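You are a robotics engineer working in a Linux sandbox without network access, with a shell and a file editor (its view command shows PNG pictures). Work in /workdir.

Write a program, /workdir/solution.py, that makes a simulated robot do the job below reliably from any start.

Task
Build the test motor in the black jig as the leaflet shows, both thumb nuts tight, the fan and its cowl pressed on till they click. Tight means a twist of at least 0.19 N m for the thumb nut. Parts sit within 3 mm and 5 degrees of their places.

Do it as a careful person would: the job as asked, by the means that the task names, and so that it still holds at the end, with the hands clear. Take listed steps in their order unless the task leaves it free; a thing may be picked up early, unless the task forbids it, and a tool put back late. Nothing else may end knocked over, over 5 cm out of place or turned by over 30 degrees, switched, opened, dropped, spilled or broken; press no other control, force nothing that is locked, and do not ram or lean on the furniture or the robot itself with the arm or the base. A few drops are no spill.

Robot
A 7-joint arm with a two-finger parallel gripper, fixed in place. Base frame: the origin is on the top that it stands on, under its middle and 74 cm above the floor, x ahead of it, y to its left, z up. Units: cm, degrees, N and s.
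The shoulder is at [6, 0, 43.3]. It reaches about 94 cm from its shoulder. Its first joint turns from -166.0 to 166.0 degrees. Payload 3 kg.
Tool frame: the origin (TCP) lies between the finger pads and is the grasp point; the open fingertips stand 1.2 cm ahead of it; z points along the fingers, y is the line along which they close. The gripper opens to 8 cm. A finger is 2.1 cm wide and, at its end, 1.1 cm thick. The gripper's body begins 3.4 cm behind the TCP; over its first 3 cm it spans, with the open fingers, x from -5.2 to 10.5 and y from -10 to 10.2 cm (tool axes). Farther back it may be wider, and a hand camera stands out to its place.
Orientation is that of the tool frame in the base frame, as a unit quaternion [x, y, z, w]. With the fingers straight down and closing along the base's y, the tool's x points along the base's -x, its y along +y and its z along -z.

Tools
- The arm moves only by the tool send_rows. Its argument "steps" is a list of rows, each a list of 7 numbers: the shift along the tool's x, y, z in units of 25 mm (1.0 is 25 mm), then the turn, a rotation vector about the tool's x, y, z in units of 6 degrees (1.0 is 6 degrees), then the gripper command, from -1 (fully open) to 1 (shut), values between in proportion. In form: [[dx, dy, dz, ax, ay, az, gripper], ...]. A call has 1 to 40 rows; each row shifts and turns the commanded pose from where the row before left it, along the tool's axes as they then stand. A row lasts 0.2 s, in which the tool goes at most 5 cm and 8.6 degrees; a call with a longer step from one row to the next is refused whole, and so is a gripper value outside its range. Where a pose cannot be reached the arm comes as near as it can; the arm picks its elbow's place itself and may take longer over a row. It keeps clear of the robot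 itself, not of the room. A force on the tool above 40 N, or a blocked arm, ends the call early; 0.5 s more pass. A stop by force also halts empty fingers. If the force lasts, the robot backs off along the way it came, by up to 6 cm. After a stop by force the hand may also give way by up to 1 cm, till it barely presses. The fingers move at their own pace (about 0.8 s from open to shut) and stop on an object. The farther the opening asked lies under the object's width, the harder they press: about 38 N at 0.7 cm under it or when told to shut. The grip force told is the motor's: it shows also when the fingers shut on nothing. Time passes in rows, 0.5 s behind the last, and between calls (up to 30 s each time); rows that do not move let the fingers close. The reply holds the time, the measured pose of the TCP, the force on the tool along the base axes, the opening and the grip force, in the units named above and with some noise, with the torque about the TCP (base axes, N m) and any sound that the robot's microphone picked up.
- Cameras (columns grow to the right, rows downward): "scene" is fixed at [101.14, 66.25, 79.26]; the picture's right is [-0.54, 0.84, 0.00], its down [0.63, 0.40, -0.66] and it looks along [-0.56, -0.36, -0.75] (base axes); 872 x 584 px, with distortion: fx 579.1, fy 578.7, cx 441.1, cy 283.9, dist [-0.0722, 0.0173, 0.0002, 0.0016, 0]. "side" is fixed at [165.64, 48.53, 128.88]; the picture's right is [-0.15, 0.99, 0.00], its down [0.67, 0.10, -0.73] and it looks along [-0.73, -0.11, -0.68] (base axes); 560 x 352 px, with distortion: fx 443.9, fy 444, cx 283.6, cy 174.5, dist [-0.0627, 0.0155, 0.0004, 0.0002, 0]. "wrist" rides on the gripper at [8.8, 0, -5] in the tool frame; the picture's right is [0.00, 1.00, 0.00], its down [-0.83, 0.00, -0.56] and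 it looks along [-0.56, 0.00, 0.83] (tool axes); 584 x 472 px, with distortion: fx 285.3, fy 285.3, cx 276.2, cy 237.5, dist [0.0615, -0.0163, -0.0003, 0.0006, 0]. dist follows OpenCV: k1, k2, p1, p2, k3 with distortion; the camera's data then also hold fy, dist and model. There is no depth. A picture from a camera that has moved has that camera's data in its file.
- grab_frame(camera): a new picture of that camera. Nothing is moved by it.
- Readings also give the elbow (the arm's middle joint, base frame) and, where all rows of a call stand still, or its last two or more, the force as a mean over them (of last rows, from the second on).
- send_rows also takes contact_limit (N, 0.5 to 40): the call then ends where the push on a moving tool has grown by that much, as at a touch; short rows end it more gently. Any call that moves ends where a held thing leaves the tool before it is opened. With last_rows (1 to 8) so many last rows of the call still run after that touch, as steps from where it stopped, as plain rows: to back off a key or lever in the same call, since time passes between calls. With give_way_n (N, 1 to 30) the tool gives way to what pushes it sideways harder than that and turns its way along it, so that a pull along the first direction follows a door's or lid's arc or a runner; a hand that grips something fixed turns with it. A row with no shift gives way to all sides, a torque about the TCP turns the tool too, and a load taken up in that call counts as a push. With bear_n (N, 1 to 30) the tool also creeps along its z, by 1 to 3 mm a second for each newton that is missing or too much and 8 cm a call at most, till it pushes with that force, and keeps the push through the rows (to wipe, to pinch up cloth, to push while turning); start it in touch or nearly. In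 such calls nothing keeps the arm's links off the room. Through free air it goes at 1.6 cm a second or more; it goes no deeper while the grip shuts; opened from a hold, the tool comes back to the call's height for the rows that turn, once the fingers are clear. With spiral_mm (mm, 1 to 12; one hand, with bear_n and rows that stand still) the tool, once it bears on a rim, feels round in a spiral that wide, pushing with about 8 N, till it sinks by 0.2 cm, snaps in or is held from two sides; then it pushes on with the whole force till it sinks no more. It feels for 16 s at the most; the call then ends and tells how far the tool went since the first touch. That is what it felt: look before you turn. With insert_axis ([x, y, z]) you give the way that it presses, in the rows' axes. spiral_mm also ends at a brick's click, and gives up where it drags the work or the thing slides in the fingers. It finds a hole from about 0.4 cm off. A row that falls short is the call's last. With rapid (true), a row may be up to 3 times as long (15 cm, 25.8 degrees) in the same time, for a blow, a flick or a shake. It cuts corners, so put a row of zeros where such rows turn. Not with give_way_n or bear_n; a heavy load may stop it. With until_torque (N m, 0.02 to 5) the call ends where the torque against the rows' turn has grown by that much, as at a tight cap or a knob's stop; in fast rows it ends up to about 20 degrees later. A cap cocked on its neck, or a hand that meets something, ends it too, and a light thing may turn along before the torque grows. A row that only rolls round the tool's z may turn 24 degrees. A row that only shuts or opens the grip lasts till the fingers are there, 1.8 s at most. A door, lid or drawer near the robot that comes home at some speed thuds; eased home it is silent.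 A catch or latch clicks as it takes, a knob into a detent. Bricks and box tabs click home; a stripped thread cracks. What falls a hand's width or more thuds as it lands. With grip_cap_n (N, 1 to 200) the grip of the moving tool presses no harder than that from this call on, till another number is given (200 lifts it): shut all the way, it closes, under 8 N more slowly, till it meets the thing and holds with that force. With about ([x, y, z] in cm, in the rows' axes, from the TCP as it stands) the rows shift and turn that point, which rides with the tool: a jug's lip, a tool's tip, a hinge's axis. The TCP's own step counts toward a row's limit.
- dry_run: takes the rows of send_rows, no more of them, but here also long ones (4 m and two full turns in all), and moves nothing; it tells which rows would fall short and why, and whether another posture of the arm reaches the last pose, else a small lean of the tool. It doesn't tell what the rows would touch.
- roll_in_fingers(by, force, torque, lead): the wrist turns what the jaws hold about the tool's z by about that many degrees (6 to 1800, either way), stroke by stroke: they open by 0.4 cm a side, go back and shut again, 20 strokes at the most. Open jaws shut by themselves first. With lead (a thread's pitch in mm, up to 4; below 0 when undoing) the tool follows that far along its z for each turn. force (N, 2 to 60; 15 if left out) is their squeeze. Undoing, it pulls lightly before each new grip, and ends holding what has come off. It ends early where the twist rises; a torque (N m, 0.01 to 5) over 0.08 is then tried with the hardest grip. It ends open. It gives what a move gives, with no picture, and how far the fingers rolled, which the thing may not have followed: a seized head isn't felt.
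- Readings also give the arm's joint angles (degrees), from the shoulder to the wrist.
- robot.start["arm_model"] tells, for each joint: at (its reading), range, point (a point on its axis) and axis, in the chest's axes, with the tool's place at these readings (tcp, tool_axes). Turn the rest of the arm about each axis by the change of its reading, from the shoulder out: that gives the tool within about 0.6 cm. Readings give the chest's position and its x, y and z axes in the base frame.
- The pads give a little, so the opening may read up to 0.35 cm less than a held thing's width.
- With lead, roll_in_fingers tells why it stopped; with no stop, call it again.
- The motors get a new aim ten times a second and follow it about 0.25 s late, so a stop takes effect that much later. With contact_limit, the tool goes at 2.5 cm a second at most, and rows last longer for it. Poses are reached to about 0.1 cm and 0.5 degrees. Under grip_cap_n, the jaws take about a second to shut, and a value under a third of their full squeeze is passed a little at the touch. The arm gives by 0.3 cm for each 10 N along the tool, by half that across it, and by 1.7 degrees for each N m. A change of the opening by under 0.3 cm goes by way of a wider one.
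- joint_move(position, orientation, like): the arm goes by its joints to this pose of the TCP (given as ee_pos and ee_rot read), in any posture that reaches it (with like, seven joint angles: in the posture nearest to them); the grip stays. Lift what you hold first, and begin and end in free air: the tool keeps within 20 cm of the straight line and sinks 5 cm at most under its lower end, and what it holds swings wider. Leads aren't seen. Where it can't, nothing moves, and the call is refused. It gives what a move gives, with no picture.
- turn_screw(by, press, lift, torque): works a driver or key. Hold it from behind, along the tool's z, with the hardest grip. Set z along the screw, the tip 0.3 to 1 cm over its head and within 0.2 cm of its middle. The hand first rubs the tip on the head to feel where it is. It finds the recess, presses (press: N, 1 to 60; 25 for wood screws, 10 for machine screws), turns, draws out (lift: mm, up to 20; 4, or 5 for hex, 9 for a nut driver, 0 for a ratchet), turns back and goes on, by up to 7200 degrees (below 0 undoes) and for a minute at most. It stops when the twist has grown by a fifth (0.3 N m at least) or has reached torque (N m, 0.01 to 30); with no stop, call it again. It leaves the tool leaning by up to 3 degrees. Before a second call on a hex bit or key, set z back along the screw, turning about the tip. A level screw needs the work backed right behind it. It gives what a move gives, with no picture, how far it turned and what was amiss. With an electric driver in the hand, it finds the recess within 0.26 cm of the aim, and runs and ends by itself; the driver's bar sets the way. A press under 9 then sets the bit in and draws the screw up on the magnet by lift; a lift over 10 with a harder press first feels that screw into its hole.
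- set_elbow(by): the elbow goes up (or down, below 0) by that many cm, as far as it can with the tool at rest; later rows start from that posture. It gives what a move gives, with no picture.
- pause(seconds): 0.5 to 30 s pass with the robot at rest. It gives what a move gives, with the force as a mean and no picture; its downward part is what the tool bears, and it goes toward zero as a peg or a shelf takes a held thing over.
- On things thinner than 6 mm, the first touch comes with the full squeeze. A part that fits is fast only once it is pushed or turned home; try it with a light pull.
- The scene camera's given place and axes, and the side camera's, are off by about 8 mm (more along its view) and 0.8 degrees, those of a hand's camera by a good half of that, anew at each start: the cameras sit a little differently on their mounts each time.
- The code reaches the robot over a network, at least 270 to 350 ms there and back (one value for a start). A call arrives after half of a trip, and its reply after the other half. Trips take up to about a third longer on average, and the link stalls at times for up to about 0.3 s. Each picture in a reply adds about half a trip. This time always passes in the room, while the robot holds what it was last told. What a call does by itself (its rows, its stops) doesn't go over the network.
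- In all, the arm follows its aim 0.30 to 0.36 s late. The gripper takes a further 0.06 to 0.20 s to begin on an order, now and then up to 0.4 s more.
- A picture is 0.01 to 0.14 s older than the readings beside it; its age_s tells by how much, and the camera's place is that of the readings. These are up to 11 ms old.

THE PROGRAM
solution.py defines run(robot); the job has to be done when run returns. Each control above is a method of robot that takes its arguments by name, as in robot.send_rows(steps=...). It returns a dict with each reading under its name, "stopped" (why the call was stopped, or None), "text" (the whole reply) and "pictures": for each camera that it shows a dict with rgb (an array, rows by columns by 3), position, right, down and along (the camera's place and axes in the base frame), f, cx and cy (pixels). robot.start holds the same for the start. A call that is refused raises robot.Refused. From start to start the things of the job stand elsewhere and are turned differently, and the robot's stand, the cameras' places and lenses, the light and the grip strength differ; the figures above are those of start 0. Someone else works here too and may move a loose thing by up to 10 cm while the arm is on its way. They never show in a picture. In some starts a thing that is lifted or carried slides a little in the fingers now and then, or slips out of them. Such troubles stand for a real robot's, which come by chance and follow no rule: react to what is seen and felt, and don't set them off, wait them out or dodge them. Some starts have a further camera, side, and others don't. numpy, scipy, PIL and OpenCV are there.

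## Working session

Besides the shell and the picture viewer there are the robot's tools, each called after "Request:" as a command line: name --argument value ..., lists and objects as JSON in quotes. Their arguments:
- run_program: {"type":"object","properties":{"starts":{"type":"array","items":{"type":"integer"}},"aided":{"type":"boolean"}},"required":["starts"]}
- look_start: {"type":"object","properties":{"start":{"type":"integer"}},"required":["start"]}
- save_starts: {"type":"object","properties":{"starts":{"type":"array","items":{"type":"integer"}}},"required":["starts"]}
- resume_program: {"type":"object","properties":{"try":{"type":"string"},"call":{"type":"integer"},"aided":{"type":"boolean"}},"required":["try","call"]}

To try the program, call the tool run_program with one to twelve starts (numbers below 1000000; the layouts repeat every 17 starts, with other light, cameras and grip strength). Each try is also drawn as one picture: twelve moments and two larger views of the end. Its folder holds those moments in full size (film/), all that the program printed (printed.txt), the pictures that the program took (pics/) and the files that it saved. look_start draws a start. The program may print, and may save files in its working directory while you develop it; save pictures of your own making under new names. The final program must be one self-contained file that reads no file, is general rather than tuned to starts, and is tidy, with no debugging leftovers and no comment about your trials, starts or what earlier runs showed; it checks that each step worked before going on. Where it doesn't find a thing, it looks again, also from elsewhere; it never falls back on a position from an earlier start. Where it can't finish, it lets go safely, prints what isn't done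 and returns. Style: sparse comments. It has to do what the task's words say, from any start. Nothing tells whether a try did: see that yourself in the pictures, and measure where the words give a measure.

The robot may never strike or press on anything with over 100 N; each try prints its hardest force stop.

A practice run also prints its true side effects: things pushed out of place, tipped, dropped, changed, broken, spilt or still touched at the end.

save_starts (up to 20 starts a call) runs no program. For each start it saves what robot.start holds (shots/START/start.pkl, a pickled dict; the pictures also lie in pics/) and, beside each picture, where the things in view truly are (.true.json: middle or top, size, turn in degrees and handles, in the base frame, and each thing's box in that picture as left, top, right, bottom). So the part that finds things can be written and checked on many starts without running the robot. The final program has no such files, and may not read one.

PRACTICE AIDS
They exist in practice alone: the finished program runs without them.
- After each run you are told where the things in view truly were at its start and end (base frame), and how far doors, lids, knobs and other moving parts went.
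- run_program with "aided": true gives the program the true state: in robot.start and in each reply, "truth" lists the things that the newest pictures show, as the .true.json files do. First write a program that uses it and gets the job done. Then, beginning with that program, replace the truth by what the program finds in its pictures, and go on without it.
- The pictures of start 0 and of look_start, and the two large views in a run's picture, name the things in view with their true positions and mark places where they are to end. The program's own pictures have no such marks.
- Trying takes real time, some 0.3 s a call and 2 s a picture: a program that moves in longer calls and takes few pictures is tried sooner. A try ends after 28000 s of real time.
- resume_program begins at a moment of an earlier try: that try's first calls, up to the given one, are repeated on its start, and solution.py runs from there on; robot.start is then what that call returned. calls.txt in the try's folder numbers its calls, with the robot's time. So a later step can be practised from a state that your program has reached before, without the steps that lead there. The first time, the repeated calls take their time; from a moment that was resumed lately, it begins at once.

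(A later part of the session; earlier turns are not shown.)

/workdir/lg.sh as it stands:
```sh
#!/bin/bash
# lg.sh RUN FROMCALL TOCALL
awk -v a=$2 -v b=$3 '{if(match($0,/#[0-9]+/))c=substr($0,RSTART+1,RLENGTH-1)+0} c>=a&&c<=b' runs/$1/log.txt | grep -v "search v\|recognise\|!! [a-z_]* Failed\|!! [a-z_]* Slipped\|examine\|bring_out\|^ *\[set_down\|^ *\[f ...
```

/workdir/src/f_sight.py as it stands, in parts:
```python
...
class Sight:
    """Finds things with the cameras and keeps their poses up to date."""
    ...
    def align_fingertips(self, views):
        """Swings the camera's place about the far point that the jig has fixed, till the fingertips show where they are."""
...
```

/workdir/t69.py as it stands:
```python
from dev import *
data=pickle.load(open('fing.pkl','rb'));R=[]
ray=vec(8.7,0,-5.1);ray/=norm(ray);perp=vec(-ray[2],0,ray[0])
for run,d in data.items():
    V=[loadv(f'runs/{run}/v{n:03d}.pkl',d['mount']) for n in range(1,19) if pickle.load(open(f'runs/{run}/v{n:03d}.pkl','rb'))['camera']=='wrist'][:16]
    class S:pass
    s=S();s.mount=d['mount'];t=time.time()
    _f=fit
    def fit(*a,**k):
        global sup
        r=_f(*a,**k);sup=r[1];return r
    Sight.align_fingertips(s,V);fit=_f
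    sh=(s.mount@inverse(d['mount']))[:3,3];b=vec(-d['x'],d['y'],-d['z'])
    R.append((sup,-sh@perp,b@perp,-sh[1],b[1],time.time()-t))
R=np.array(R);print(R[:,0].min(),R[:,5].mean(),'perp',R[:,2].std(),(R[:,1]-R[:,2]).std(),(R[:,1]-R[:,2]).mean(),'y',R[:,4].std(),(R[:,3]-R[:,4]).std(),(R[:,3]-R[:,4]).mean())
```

```bash
cd /workdir; export OMP_NUM_THREADS=1 OPENBLAS_NUM_THREADS=1; python3 - <<'E'
s=open('t69.py').read()
s=s.replace('from dev import *','from dev import *\nimport dev').replace('    def fit(*a','    def fit2(*a').replace('    Sight.align_fingertips(s,V);fit=_f','    dev.fit=fit2;Sight.align_fingertips(s,V);dev.fit=_f')
open('t69.py','w').write(s)
E
python3 t69.py; ./lg.sh 034_start114 380 412 | head -20;  sed -n '/\[find_again\] #399/,$p' runs/034_start114/log.txt | head -12 | cut -c1-200
```

```text
0.4300050437450409 0.24650742530822753 perp 0.05616356458954946 0.026194723170970664 -0.004678860060995343 y 0.0431875569812016 0.04373545163460866 0.003892289621141169
 in_hand v95 sup 0.64 [0.03 0.1 0.04] [0. 0. 0.] w 2.38 est yaw 10 tilt 0 true-est [-0.02 -0.1 0.05]  tilt 0 yaw 138.0
 [pick] #387 nut [70.21 31.47 0. ] yaw 0.0 tilt 0.0 any False
 take (0, 2.7, 2.5) (0, 0, 0, 1.5) gap 3.00
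 pick True w 2.38 lean 0
[mount] #397 nut 
 #398 1005s joint_move [56.13 26.73 17.44] F [ 1.1 -0.9 -0.2] w 0.02 the held thing left the tool
PRINT Trying again: the part slipped out of the fingers.
find_again [84.31 39.57 0. ] yaw 0.0 tilt 0.0 true-est [ 0.89 0.33 -0.39]  tilt 78 yaw 122.0
PRINT Trying again: the hand cannot get at the nut.
PRINT Trying again: the hand cannot get at the nut.
PRINT Trying again: the hand cannot get at the nut.
PRINT Trying again: the hand cannot get at the nut.
PRINT Trying again: the hand cannot get at the nut.
PRINT Not done: nut, fan, cowl (the hand cannot get at the nut).
END 412 calls
[find_again] #399 nut
 search v101 merit 0.24 [84.24 39.34  0.  ] yaw 0.0 tilt 0.0
 search v101 merit 0.20 [45.36 26.04 11.8 ] yaw 0.0 tilt 0.0
 search v101 merit 0.30 [85.5  40.63  0.78] yaw -136.1 tilt 78.0
 search v101 merit 0.16 [46.3  24.43  3.78] yaw 169.4 tilt 78.0
 search v101 merit 0.30 [84.55 39.46  2.97] yaw 180.0 tilt 180.0
 search v101 merit 0.14 [45.32 25.87 15.67] yaw 180.0 tilt 180.0
 search v103 merit 0.23 [84.3  39.56  0.  ] yaw 0.0 tilt 0.0
 search v103 merit 0.25 [85.33 41.36  0.78] yaw -116.8 tilt 78.0
 search v103 merit 0.25 [84.61 39.49  2.97] yaw 180.0 tilt 180.0
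 search v103 merit 0.24 [84.28 39.57  0.  ] yaw 0.0 tilt 0.0
 search v103 merit 0.34 [85.85 40.8   1.58] yaw -145.9 tilt 78.0
```

```bash
cd /workdir; ls; wc -l src/*; cat mk.sh
```

```text
__pycache__
armstart.pkl
bench.py
benchpics.pkl
cal.pkl
cases.pkl
cases.py
cases27.pkl
cases27.py
dev.py
drop.py
e1.py
e2.py
e3.py
e4.py
e5.py
edit.py
fb0.pkl
fb1.pkl
fing.pkl
fit0.py
force.py
found.pkl
geo.py
ih.pkl
ih0.pkl
ih1.pkl
insp0.pkl
insp1.pkl
jigs.pkl
leaf.pkl
lg.sh
lib0.py
main0.py
main1.py
main2.py
main3.py
main4.py
mem.txt
mk.sh
mont.py
mount15.pkl
o1.txt
o2.txt
p1.py
p10.py
p11.py
p12.py
p13.py
p14.py
p15.py
p2.py
p3.py
p4.py
p5.py
p6.py
p7.py
p8.py
p9.py
pics
plans.py
runs
sheet.py
shots
show.py
solution.py
src
src_v1
src_v2
src_v3
src_v4
src_v5
start0
stop.py
summ.sh
t1.py
t10.py
t11.py
t12.py
t13.py
t14.py
t15.py
t16.py
t17.py
t18.py
t19.py
t2.py
t20.py
t21.py
t22.py
t23.py
t24.py
t25.py
t26.py
t27.py
t28.py
t29.py
t3.py
t30.py
t31.py
t32.py
t33.py
t34.py
t35.py
t36.py
t37.py
t38.py
t4.py
t40.py
t41.py
t42.py
t43.py
t44.py
t45.py
t46.py
t47.py
t48.py
t49.py
t5.py
t50.py
t51.py
t52.py
t53.py
t54.py
t55.py
t56.py
t57.py
t58.py
t59.py
t6.py
t60.py
t61.py
t62.py
t63.py
t64.py
t65.py
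t66.py
t67.py
t68.py
t69.py
t7.py
t8.py
t9.py
v
worlds.pkl
    80 src/a_base.py
    97 src/b_find.py
    98 src/b_fit.py
   201 src/b_see.py
   139 src/b_shapes.py
   127 src/c_kin.py
   216 src/d_room.py
   243 src/e_plan.py
   276 src/f_sight.py
   419 src/g_job.py
    90 src/x_dev.py
  1986 total
#!/bin/bash
# ./mk.sh -> dev build (logging); ./mk.sh final -> clean build; ./mk.sh extra.py -> dev build + extra
cd /workdir; cat src/a_base.py src/b_see.py src/b_shapes.py src/b_fit.py src/b_find.py src/c_kin.py src/d_room.py src/e_plan.py src/f_sight.py src/g_job.py > solution.py
if [ "$1" != final ]; then cat src/x_dev.py "$@" >> solution.py; fi; python3 -m py_compile solution.py
```

```bash
cd /workdir; cat src/g_job.py | head -520
```

```text
# ---------------------------------------------------------------- the job

# The leaflet's steps: the part, its seat in the jig (x and the height of its foot),
# how far above the seat its close fit begins, how far above it a light push may end, and the hand's lean.
Step = namedtuple("Step", "kind x z entry play lean", defaults=[0.27, 0])
STEPS = [
    Step("front shield", 0, 3.0, 0.7),
    Step("bearing", 0, 3.75, 0.55, 0.47, -52),
    Step("stator", 0, 4.0, 0.3),
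    Step("rotor", 0, 1.6, 3.4),
    Step("bearing", 0, 9.25, 3.65),
    Step("housing", 0, 4.0, 5.0),
    Step("rear shield", 0, 9.9, 3.0),
    Step("nut", STUD, 11.2, 1.2, 0.87),
    Step("nut", -STUD, 11.2, 1.2, 0.87),
    Step("fan", 0, 11.6, 1.3, 0.77),
    Step("cowl", 0, 11.2, 0.5, 0.37),
]
NUT_TORQUE, PROOF_TORQUE = 0.27, 0.24
FASTENED = "nut", "fan", "cowl"
SEATED = 0.42
RAKE_LEANS = -52, -42, 30, 15


class Job:
    def __init__(self, robot):
        self.parts = [Thing(step.kind, loose=True) for step in STEPS]
        self.arm = Arm(robot, [*self.parts, Thing("block")])
        self.sight = Sight(self.arm)
        self.motor = []
        self.base = None
        self.part = self.held = self.taken = self.width = None

    def build(self):
        self.sight.explore()
        self.base = self.sight.bench
        for step in STEPS[len(self.motor):]:
            if step.kind in ("front shield", "rear shield"):
                self.persist(self.prepare)
            self.persist(self.add, step)

    def persist(self, action, *arguments):
        for tries_left in range(6, -1, -1):
            try:
                self.tidy()
                return action(*arguments)
            except Failed as trouble:
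                if not tries_left:
                    raise
                print(f"Trying again: {trouble}.")

    def tidy(self):
        """After a mishap, puts down what is held, or finds what was lost."""
        arm, part = self.arm, self.part
        if part and arm.width < 0.3:
            trail, self.part, arm.load = arm.trail, None, NO_LOAD
            arm.grip(8)
            self.sight.find_again(part, trail, self.ledges(part))
        elif part:
            self.set_down()
        for part in self.parts:
            if part.pose is None:
                self.sight.find_again(part, [self.base[:3, 3]], self.ledges(part))

    def ledges(self, part):
        """Places over the bench where a part may have been caught."""
        seats = [raised(self.base @ upright(step.x, 0, step.z), height)[:3, 3] for step in STEPS if step.kind == part.kind
                 for height in np.arange(0, step.entry + 0.5, 0.3)]
        return np.vstack([seats, grid(raised(self.base, 3), 14, 6, 0.4), grid(raised(self.base, 4), 10, 5, 0.4)])

    def prepare(self):
        """Brings out the parts that the hand could not get at when their turn comes."""
        motor = Thing("motor")
        self.arm.things.append(motor)
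        try:
            for index, part in enumerate(self.parts):
                for _ in range(8 * part.loose):
                    motor.pose = self.base if index > 2 else None
                    reach = plan_grasp(self.arm, part, any_grip(part), good=0.4, skip=self.parts[:index])
                    motor.pose = None
                    if room(reach) > 0.4 or self.bring_out(part):
                        break
        finally:
            self.arm.things.remove(motor)

    def add(self, step):
        seat = self.base @ upright(step.x, 0, step.z)
        part = min((part for part in self.parts if part.loose and part.kind == step.kind),
                   key=lambda part: offset(part.shape, part.pose, seat))
        off, grip, skip = offset(part.shape, part.pose, seat, 5), GRIPS[step.kind][0]._replace(lean=step.lean), ()
        if step.lean and off < 1.2:  # it is caught on the rim of its pocket, between the studs
            part.pose = frame(part.pose[:3, 3], seat[:3, :3])
            grip, skip = grip._replace(headings=(90, 270), floor=max(part.pose[2, 3], 4.1), spare=0.7), self.motor[:1]
        if step.kind in FASTENED or off > SEATED:
            self.fetch(step.kind, grip, skip)
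            part = self.part
            self.mount(step, seat)
        if step.kind not in FASTENED:
            self.inspect(part, seat)
        part.loose = False
        self.motor.append(part)

    def fetch(self, kind, grip, skip=()):
        """Takes a part with a grip, first moving it to a clear place where that needs it."""
        for _ in range(8):
            parts = [part for part in self.parts if part.loose and part.kind == kind]
            parts = [part for part in parts if part.middle[2] > 3 and norm((part.middle - self.base[:3, 3])[:2]) < 8] or parts
            rooms = [room(plan_grasp(self.arm, part, [grip], skip=skip)) * part.standing for part in parts]
            if max(rooms) <= 0.5:
                self.bring_out(max(parts, key=lambda part: room(plan_grasp(self.arm, part, any_grip(part)))), grip)
            elif self.pick(parts[np.argmax(rooms)], [grip], skip):
                return
        raise Failed(f"the {kind} could not be taken")

    def bring_out(self, part, grip=None):
        """One move towards having a part stand in a clear place; tells whether it does now."""
        def graspable():
            return room(plan_grasp(self.arm, part, any_grip(part), good=0.25)) > 0.25

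        if graspable():
            if self.pick(part):
                self.set_down(grip)
                return part.standing
            return False
        others = sorted((other for other in self.parts if other.loose and other is not part and other.pose is not None),
                        key=lambda other: norm(other.middle - part.middle))
        for plan, count in product((graspable, lambda: self.rake_grip(part)), range(5)):
            with without([other for other in others[:count] if plan is graspable or other.kind != "rear shield"]):
                found = plan()
            if found and count:
                self.bring_out(others[count - 1])
            elif found:
                self.rake(part, found)
            if found:
                return False
        raise Failed(f"the hand cannot get at the {part.kind}")

    def rake_grip(self, part):
        """The grip to hold the rear shield with, so that it can push a part into the open; or None."""
        rake = next(other for other in self.parts if other.kind == "rear shield")
        model = Thing(rake.kind, np.eye(4))
        for lean in RAKE_LEANS if rake.loose and rake is not part else ():
            grip = EAR_GRIP._replace(lean=lean)
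            sweep = plan_sweep(self.arm, part, rake, inverse(hand_poses(model, grip)[0]))
            if sweep and sweep.merit > FREEING:
                return grip
        return None

    def rake(self, part, grip):
        """Pushes a part out from under the stand with the rear shield."""
        arm, sight = self.arm, self.sight
        if not sight.review(sight.look_at(part.middle, 30, heading(-part.middle), 25), part):
            return
        self.fetch("rear shield", grip)
        self.check_hold()
        sweep = plan_sweep(arm, part, self.part, self.held)
        if not sweep:
            raise Failed(f"the {part.kind} cannot be pushed out")
        start = part.middle
        outside, beside, *stroke = sweep.poses
        arm.travel(outside, sweep.joints)
        if self.check_hold() > 0.5:
            raise Failed("the rear shield slid in the fingers")
        if not arm.slide(beside, 0.6, contact_limit=7):
            arm.slide(outside)
            raise Failed("the rear shield met something on its way in")
        for pose in stroke:
            arm.slide(pose, 0.6, contact_limit=7)
        part.pose = shifted(part.pose, sweep.end - start * (1, 1, 0))
        self.set_down()
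        sight.find_again(part, [sweep.end])

    def pick(self, part, grips=None, skip=()):
        """Grips and lifts a part; tells whether that worked."""
        arm, sight = self.arm, self.sight
        if not sight.review(sight.look_at(part.middle, 28), part):
            return False
        reach = plan_grasp(arm, part, grips or any_grip(part), skip=skip)
        if not reach:
            return False
        part.mishaps.append(reach.held)
        arm.grip(reach.opening)
        arm.travel(reach.above, reach.joints[-1])
        middle = part.middle
        if not sight.review(sight.snap(), part):
            part.mishaps.pop()
            return False
        pose = part.pose @ inverse(reach.held)
        if norm(rotvec(pose[:3, :3].T @ reach.pose[:3, :3])) > 12:
            pose = shifted(reach.pose, part.middle - middle)
        arm.travel(shifted(pose, reach.way), reach.joints[-1])
        if arm.slide(pose, 0.5, contact_limit=5) or norm((arm.measured - pose)[:3, 3]) < 0.25:
            arm.grip(0)
        if arm.opening or arm.width < 0.5 or abs(arm.width + 0.12 - reach.grip.width) > 0.3 + abs(reach.grip.skew) / 16:
            arm.grip(reach.opening)
            arm.slide(shifted(pose, reach.way))
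            sight.find_again(part, [part.middle])
            return False
        self.take(part, reach)
        if not arm.slide(raised(pose, 0.5), 0.25, contact_limit=8):
            self.let_go(reach)
            raise Failed(f"the {part.kind} is stuck")
        arm.slide(shifted(arm.pose, reach.way), 1.0)
        return True

    def take(self, part, reach):
        self.part, self.taken, self.width = part, in_fingers(part.kind, reach.held), reach.grip.width
        part.pose, part.shape, part.mishaps = None, SHAPES[part.kind], []
        self.hold(self.taken)

    def hold(self, held):
        self.held = held
        self.arm.load = carry(held, self.part.shape.lines[::3, :3])

    def check_hold(self):
        """Measures how the part lies in the fingers; gives how far it has shifted since the last time."""
        before = self.held
        held, support = self.sight.in_hand(self.part, before)
        if support < 0.2:
            return np.inf
        self.hold(held)
        return offset(self.part.shape, held, before)

    def holds_well(self):
        """Whether the part lies in the fingers nearly as it was taken; a nut has to lie along the wrist's axis."""
        x, _, z = (self.held @ inverse(self.taken))[:3, 3]
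        tilt = tilt_of(inverse(self.taken) @ self.held)
        return abs(z) < 0.7 and (abs(x) < 0.25 and tilt < 4 if self.part.kind == "nut" else abs(x) < 0.6 and tilt < 10)

    def plan_release(self, pose, skip=(), spare=1.0, yaws=None):
        """The roomiest way to hold the part at a pose, with the turns that its shape allows."""
        part = self.part
        part.pose = pose
        poses = [pose @ upright(0, 0, 0, yaw) @ inverse(self.held) for yaw in yaws or range(0, 360, part.shape.period or 10)]
        reach = best_reach(self.arm, part, poses, min(self.width + spare, 8), skip)
        part.pose = None
        return reach

    def let_go(self, reach):
        arm, part = self.arm, self.part
        part.pose, arm.load, self.part = arm.pose @ self.held, NO_LOAD, None
        arm.grip(reach.opening)
        arm.slide(shifted(arm.pose, reach.way), 1.0)

    def clear_places(self):
        bench, things = self.sight.bench, self.arm.obstacles()
        places = grid(bench @ upright(0, 4), 76, 28, 2.0)
        space = np.minimum(gaps(things, places + UP, 13.0), gaps(things, places + 6.5 * UP, 13.0))
        space = np.minimum(space, gaps([Thing("motor", bench)], places + 6.5 * UP, 15.0) - 2)
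        merit = (space - 0.05 * norm(places - self.arm.pose[:3, 3]) - 0.6 * np.maximum(abs(norm(places) - 54) - 14, 0)
                 - np.maximum(11.5 - inside_bench(bench, places), 0))
        return peaks(spread(places, [heading(bench[:3, 0])]), (merit + 30) * (space > 2.2), 50, 3.9)

    def plan_set_down(self, grip):
        """A place for the held part, as nearly upright as the hand can turn it, where it can be taken again."""
        part, places = self.part, self.clear_places()
        if next(rests(part.kind, self.held), None) is None:
            self.hold(self.taken)
        for rest in rests(part.kind, self.held):
            tilt, best, best_gap = tilt_of(rest), None, 0.3
            later = Thing(part.kind, rest if tilt > TIPPING[part.kind] else np.eye(4))
            grips, settled = [grip] if later.standing else righting_grips(later)[:3], later.pose
            for index, (place, yaw) in enumerate(product(places, range(0, 360 if tilt else part.shape.period or 1, 45))):
                place = place @ upright(0, 0, 0, yaw)
                space = gaps(self.arm.obstacles(), carry(place @ rest, part.shape.lines[:, :3])).min() - 0.6
                reach = space > best_gap and self.plan_release(place @ rest, (), 1.5, [0] if tilt else None)
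                if room(reach) > best_gap:
                    later.pose = place @ settled
                    gap = min(space, reach.gap, max(room(plan_grasp(self.arm, later, grips)), 0.35))
                    if gap > best_gap:
                        best, best_gap = reach, gap
                if best_gap > max(1.2 - 0.03 * index, 0.75):
                    break
            if best:
                return best
        raise Failed(f"there is no clear place for the {part.kind}")

    def set_down(self, grip=None):
        arm, part = self.arm, self.part
        self.check_hold()
        reach = self.plan_set_down(grip or GRIPS[part.kind][0])
        planned = reach.pose @ self.held
        arm.travel(raised(reach.pose, 2))
        self.check_hold()
        goal = planned @ inverse(self.held)
        arm.jump(raised(goal, 2))
        arm.lower(goal[2, 3] - 0.8, 0.15, 3)
        self.let_go(reach)
        part.pose = planned
        if tilt_of(planned) > 1:
            self.sight.find_again(part, [part.middle])

    def mount(self, step, seat):
        arm, part = self.arm, self.part
        top = max([3.7] + [other.pose[2, 3] + other.shape.height for other in self.motor])
        lift = top + 1.2 - step.z
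        skip, spare, yaws = (self.motor[:1], 0.7, (90, 270)) if step.lean else ((), 1.2, None)
        reach = self.plan_release(seat, skip, spare, yaws)
        if not reach:
            raise Failed(f"there is no room for the hand with the {part.kind}")
        seat = reach.pose @ self.held
        for attempt in range(4):
            arm.travel(raised(reach.pose, lift))
            reach = self.check_hold() < np.inf and self.holds_well() and self.plan_release(seat, skip, spare, [0])
            if not reach:
                raise Failed(f"the {part.kind} slid in the fingers")
            arm.jump(raised(reach.pose, lift))
            if self.insert(step, reach.pose, attempt > 0):
                break
            arm.slide(raised(arm.pose, reach.pose[2, 3] + lift - arm.pose[2, 3]), 0.5)
        else:
            raise Failed(f"the {part.kind} did not go in")
        if step.kind == "nut" and not self.tighten(reach, seat):
            self.unscrew()
            raise Failed("the nut did not get tight on its seat")
        reach.way = UP * (max(top, step.z + part.shape.height) + 3.2 - reach.pose[2, 3])
        self.let_go(reach)
        part.pose = seat

    def insert(self, step, goal, feel):
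        """Lowers the held part into its seat, if need be feeling round for it; tells whether it got there."""
        arm, depth = self.arm, goal[2, 3]

        def sinks(force):
            return arm.lower(depth - 0.5, 0.25, force) - 0.5 < step.play

        arm.clicked = False
        if arm.slide(raised(goal, step.entry + 0.5), 0.5, contact_limit=5):
            arm.jump(raised(goal, step.entry + 0.5))
        if not (sinks(4) or sinks(7)):
            if not feel:
                return False
            arm.rows([[0] * 6] * 3, bear_n=8, spiral_mm=4, insert_axis=(-UP @ arm.pose[:3, :3]).tolist())
            arm.pose = frame(arm.measured[:3, 3], arm.pose[:3, :3])
            if not sinks(4) or step.entry < 3.2 and not arm.clicked and self.check_hold() > 0.35:
                return False
        if step.kind in ("fan", "cowl"):
            arm.lower(depth - 1.0, 0.15, 10 if arm.clicked else 22)
            return arm.clicked
        return True

    def tighten(self, reach, seat):
        """Runs a nut down and proves its twist with a slow turn; tells whether it is tight and on its seat."""
        arm = self.arm
        for count in range(12):
            arm.roll(by=1800, lead=1, torque=NUT_TORQUE, force=25)
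            due = count > 1 or "twist" in arm.stopped
            self.unwind(reach)
            if due:
                arm.grip(0)
                arm.rows([[0, 0, 0, 0, 0, 0.15]] * 40, until_torque=PROOF_TORQUE)
                arm.pose = arm.measured
                if "torque" in arm.stopped:
                    self.hold(inverse(arm.pose) @ seat)
                    self.check_hold()
                    return (arm.pose @ self.held)[2, 3] < seat[2, 3] + SEATED
        return False

    def unwind(self, reach):
        """Turns the open fingers back round the nut, so that the wrist has room for the next turn."""
        arm = self.arm
        arm.grip(reach.opening + 0.4)
        arm.slide(arm.pose @ upright(0, 0, 0, np.clip(reach.joints[0][6] - arm.joints[6], -170, 170)), contact_limit=5)
        arm.pose = arm.measured
        arm.slide(reach.pose, 0.3, contact_limit=5)

    def unscrew(self):
        arm = self.arm
        for _ in range(8):
            arm.roll(by=-1800, lead=-1, force=40)
            if arm.width < self.width + 0.3:
                break
        arm.grip(0)
        self.hold(self.taken)
        arm.slide(raised(arm.pose, 2.5), 0.5, contact_limit=6)

    def inspect(self, part, seat):
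        arm, sight = self.arm, self.sight
        arm.grip(8)
        arm.jump(arm.pose)
        views = [sight.snap(), *sight.look_round(part.middle, 21)]
        for turned in (-60, 60) if part.kind == "front shield" else ():
            views += filter(None, [sight.look_at(part.middle, 19, heading(seat[:3, 0]) + turned, -25)])
        part.pose = sight.in_seat(part, views)
        if part.pose is None or offset(part.shape, part.pose, seat, 5) > SEATED:
            raise Failed(f"the {part.kind} does not sit in its place")
        part.pose = seat @ upright(0, 0, 0, 180 * (part.pose[:3, 0] @ seat[:3, 0] < 0))
        if part.kind == "front shield":
            part.pose, _, _ = fit(part.shape, seat, views, (0.3, 0.3, 0, 0, 0, 3), sight.screens(part), (16, 4, 3, 2))
            self.base = raised(part.pose, -seat[2, 3])

    def withdraw(self, home):
        """Puts down what is still held and takes the hand away."""
        arm = self.arm
        for _ in range(3):
            with suppress(Failed):
                if self.part and arm.width > 0.3:
                    self.set_down()
        if self.part:
            with suppress(Failed):
                arm.lower(0, 0.5, 3)
            arm.load = NO_LOAD
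            arm.grip(min(self.width + 1.5, 8))
        with suppress(Failed):
            if arm.bench is not None:
                arm.rise()
                arm.travel(home)


def run(robot):
    job = Job(robot)
    home = job.arm.pose
    try:
        job.build()
    except Failed as trouble:
        print(f"Not done: {', '.join(step.kind for step in STEPS[len(job.motor):])} ({trouble}).")
    job.withdraw(home)
```

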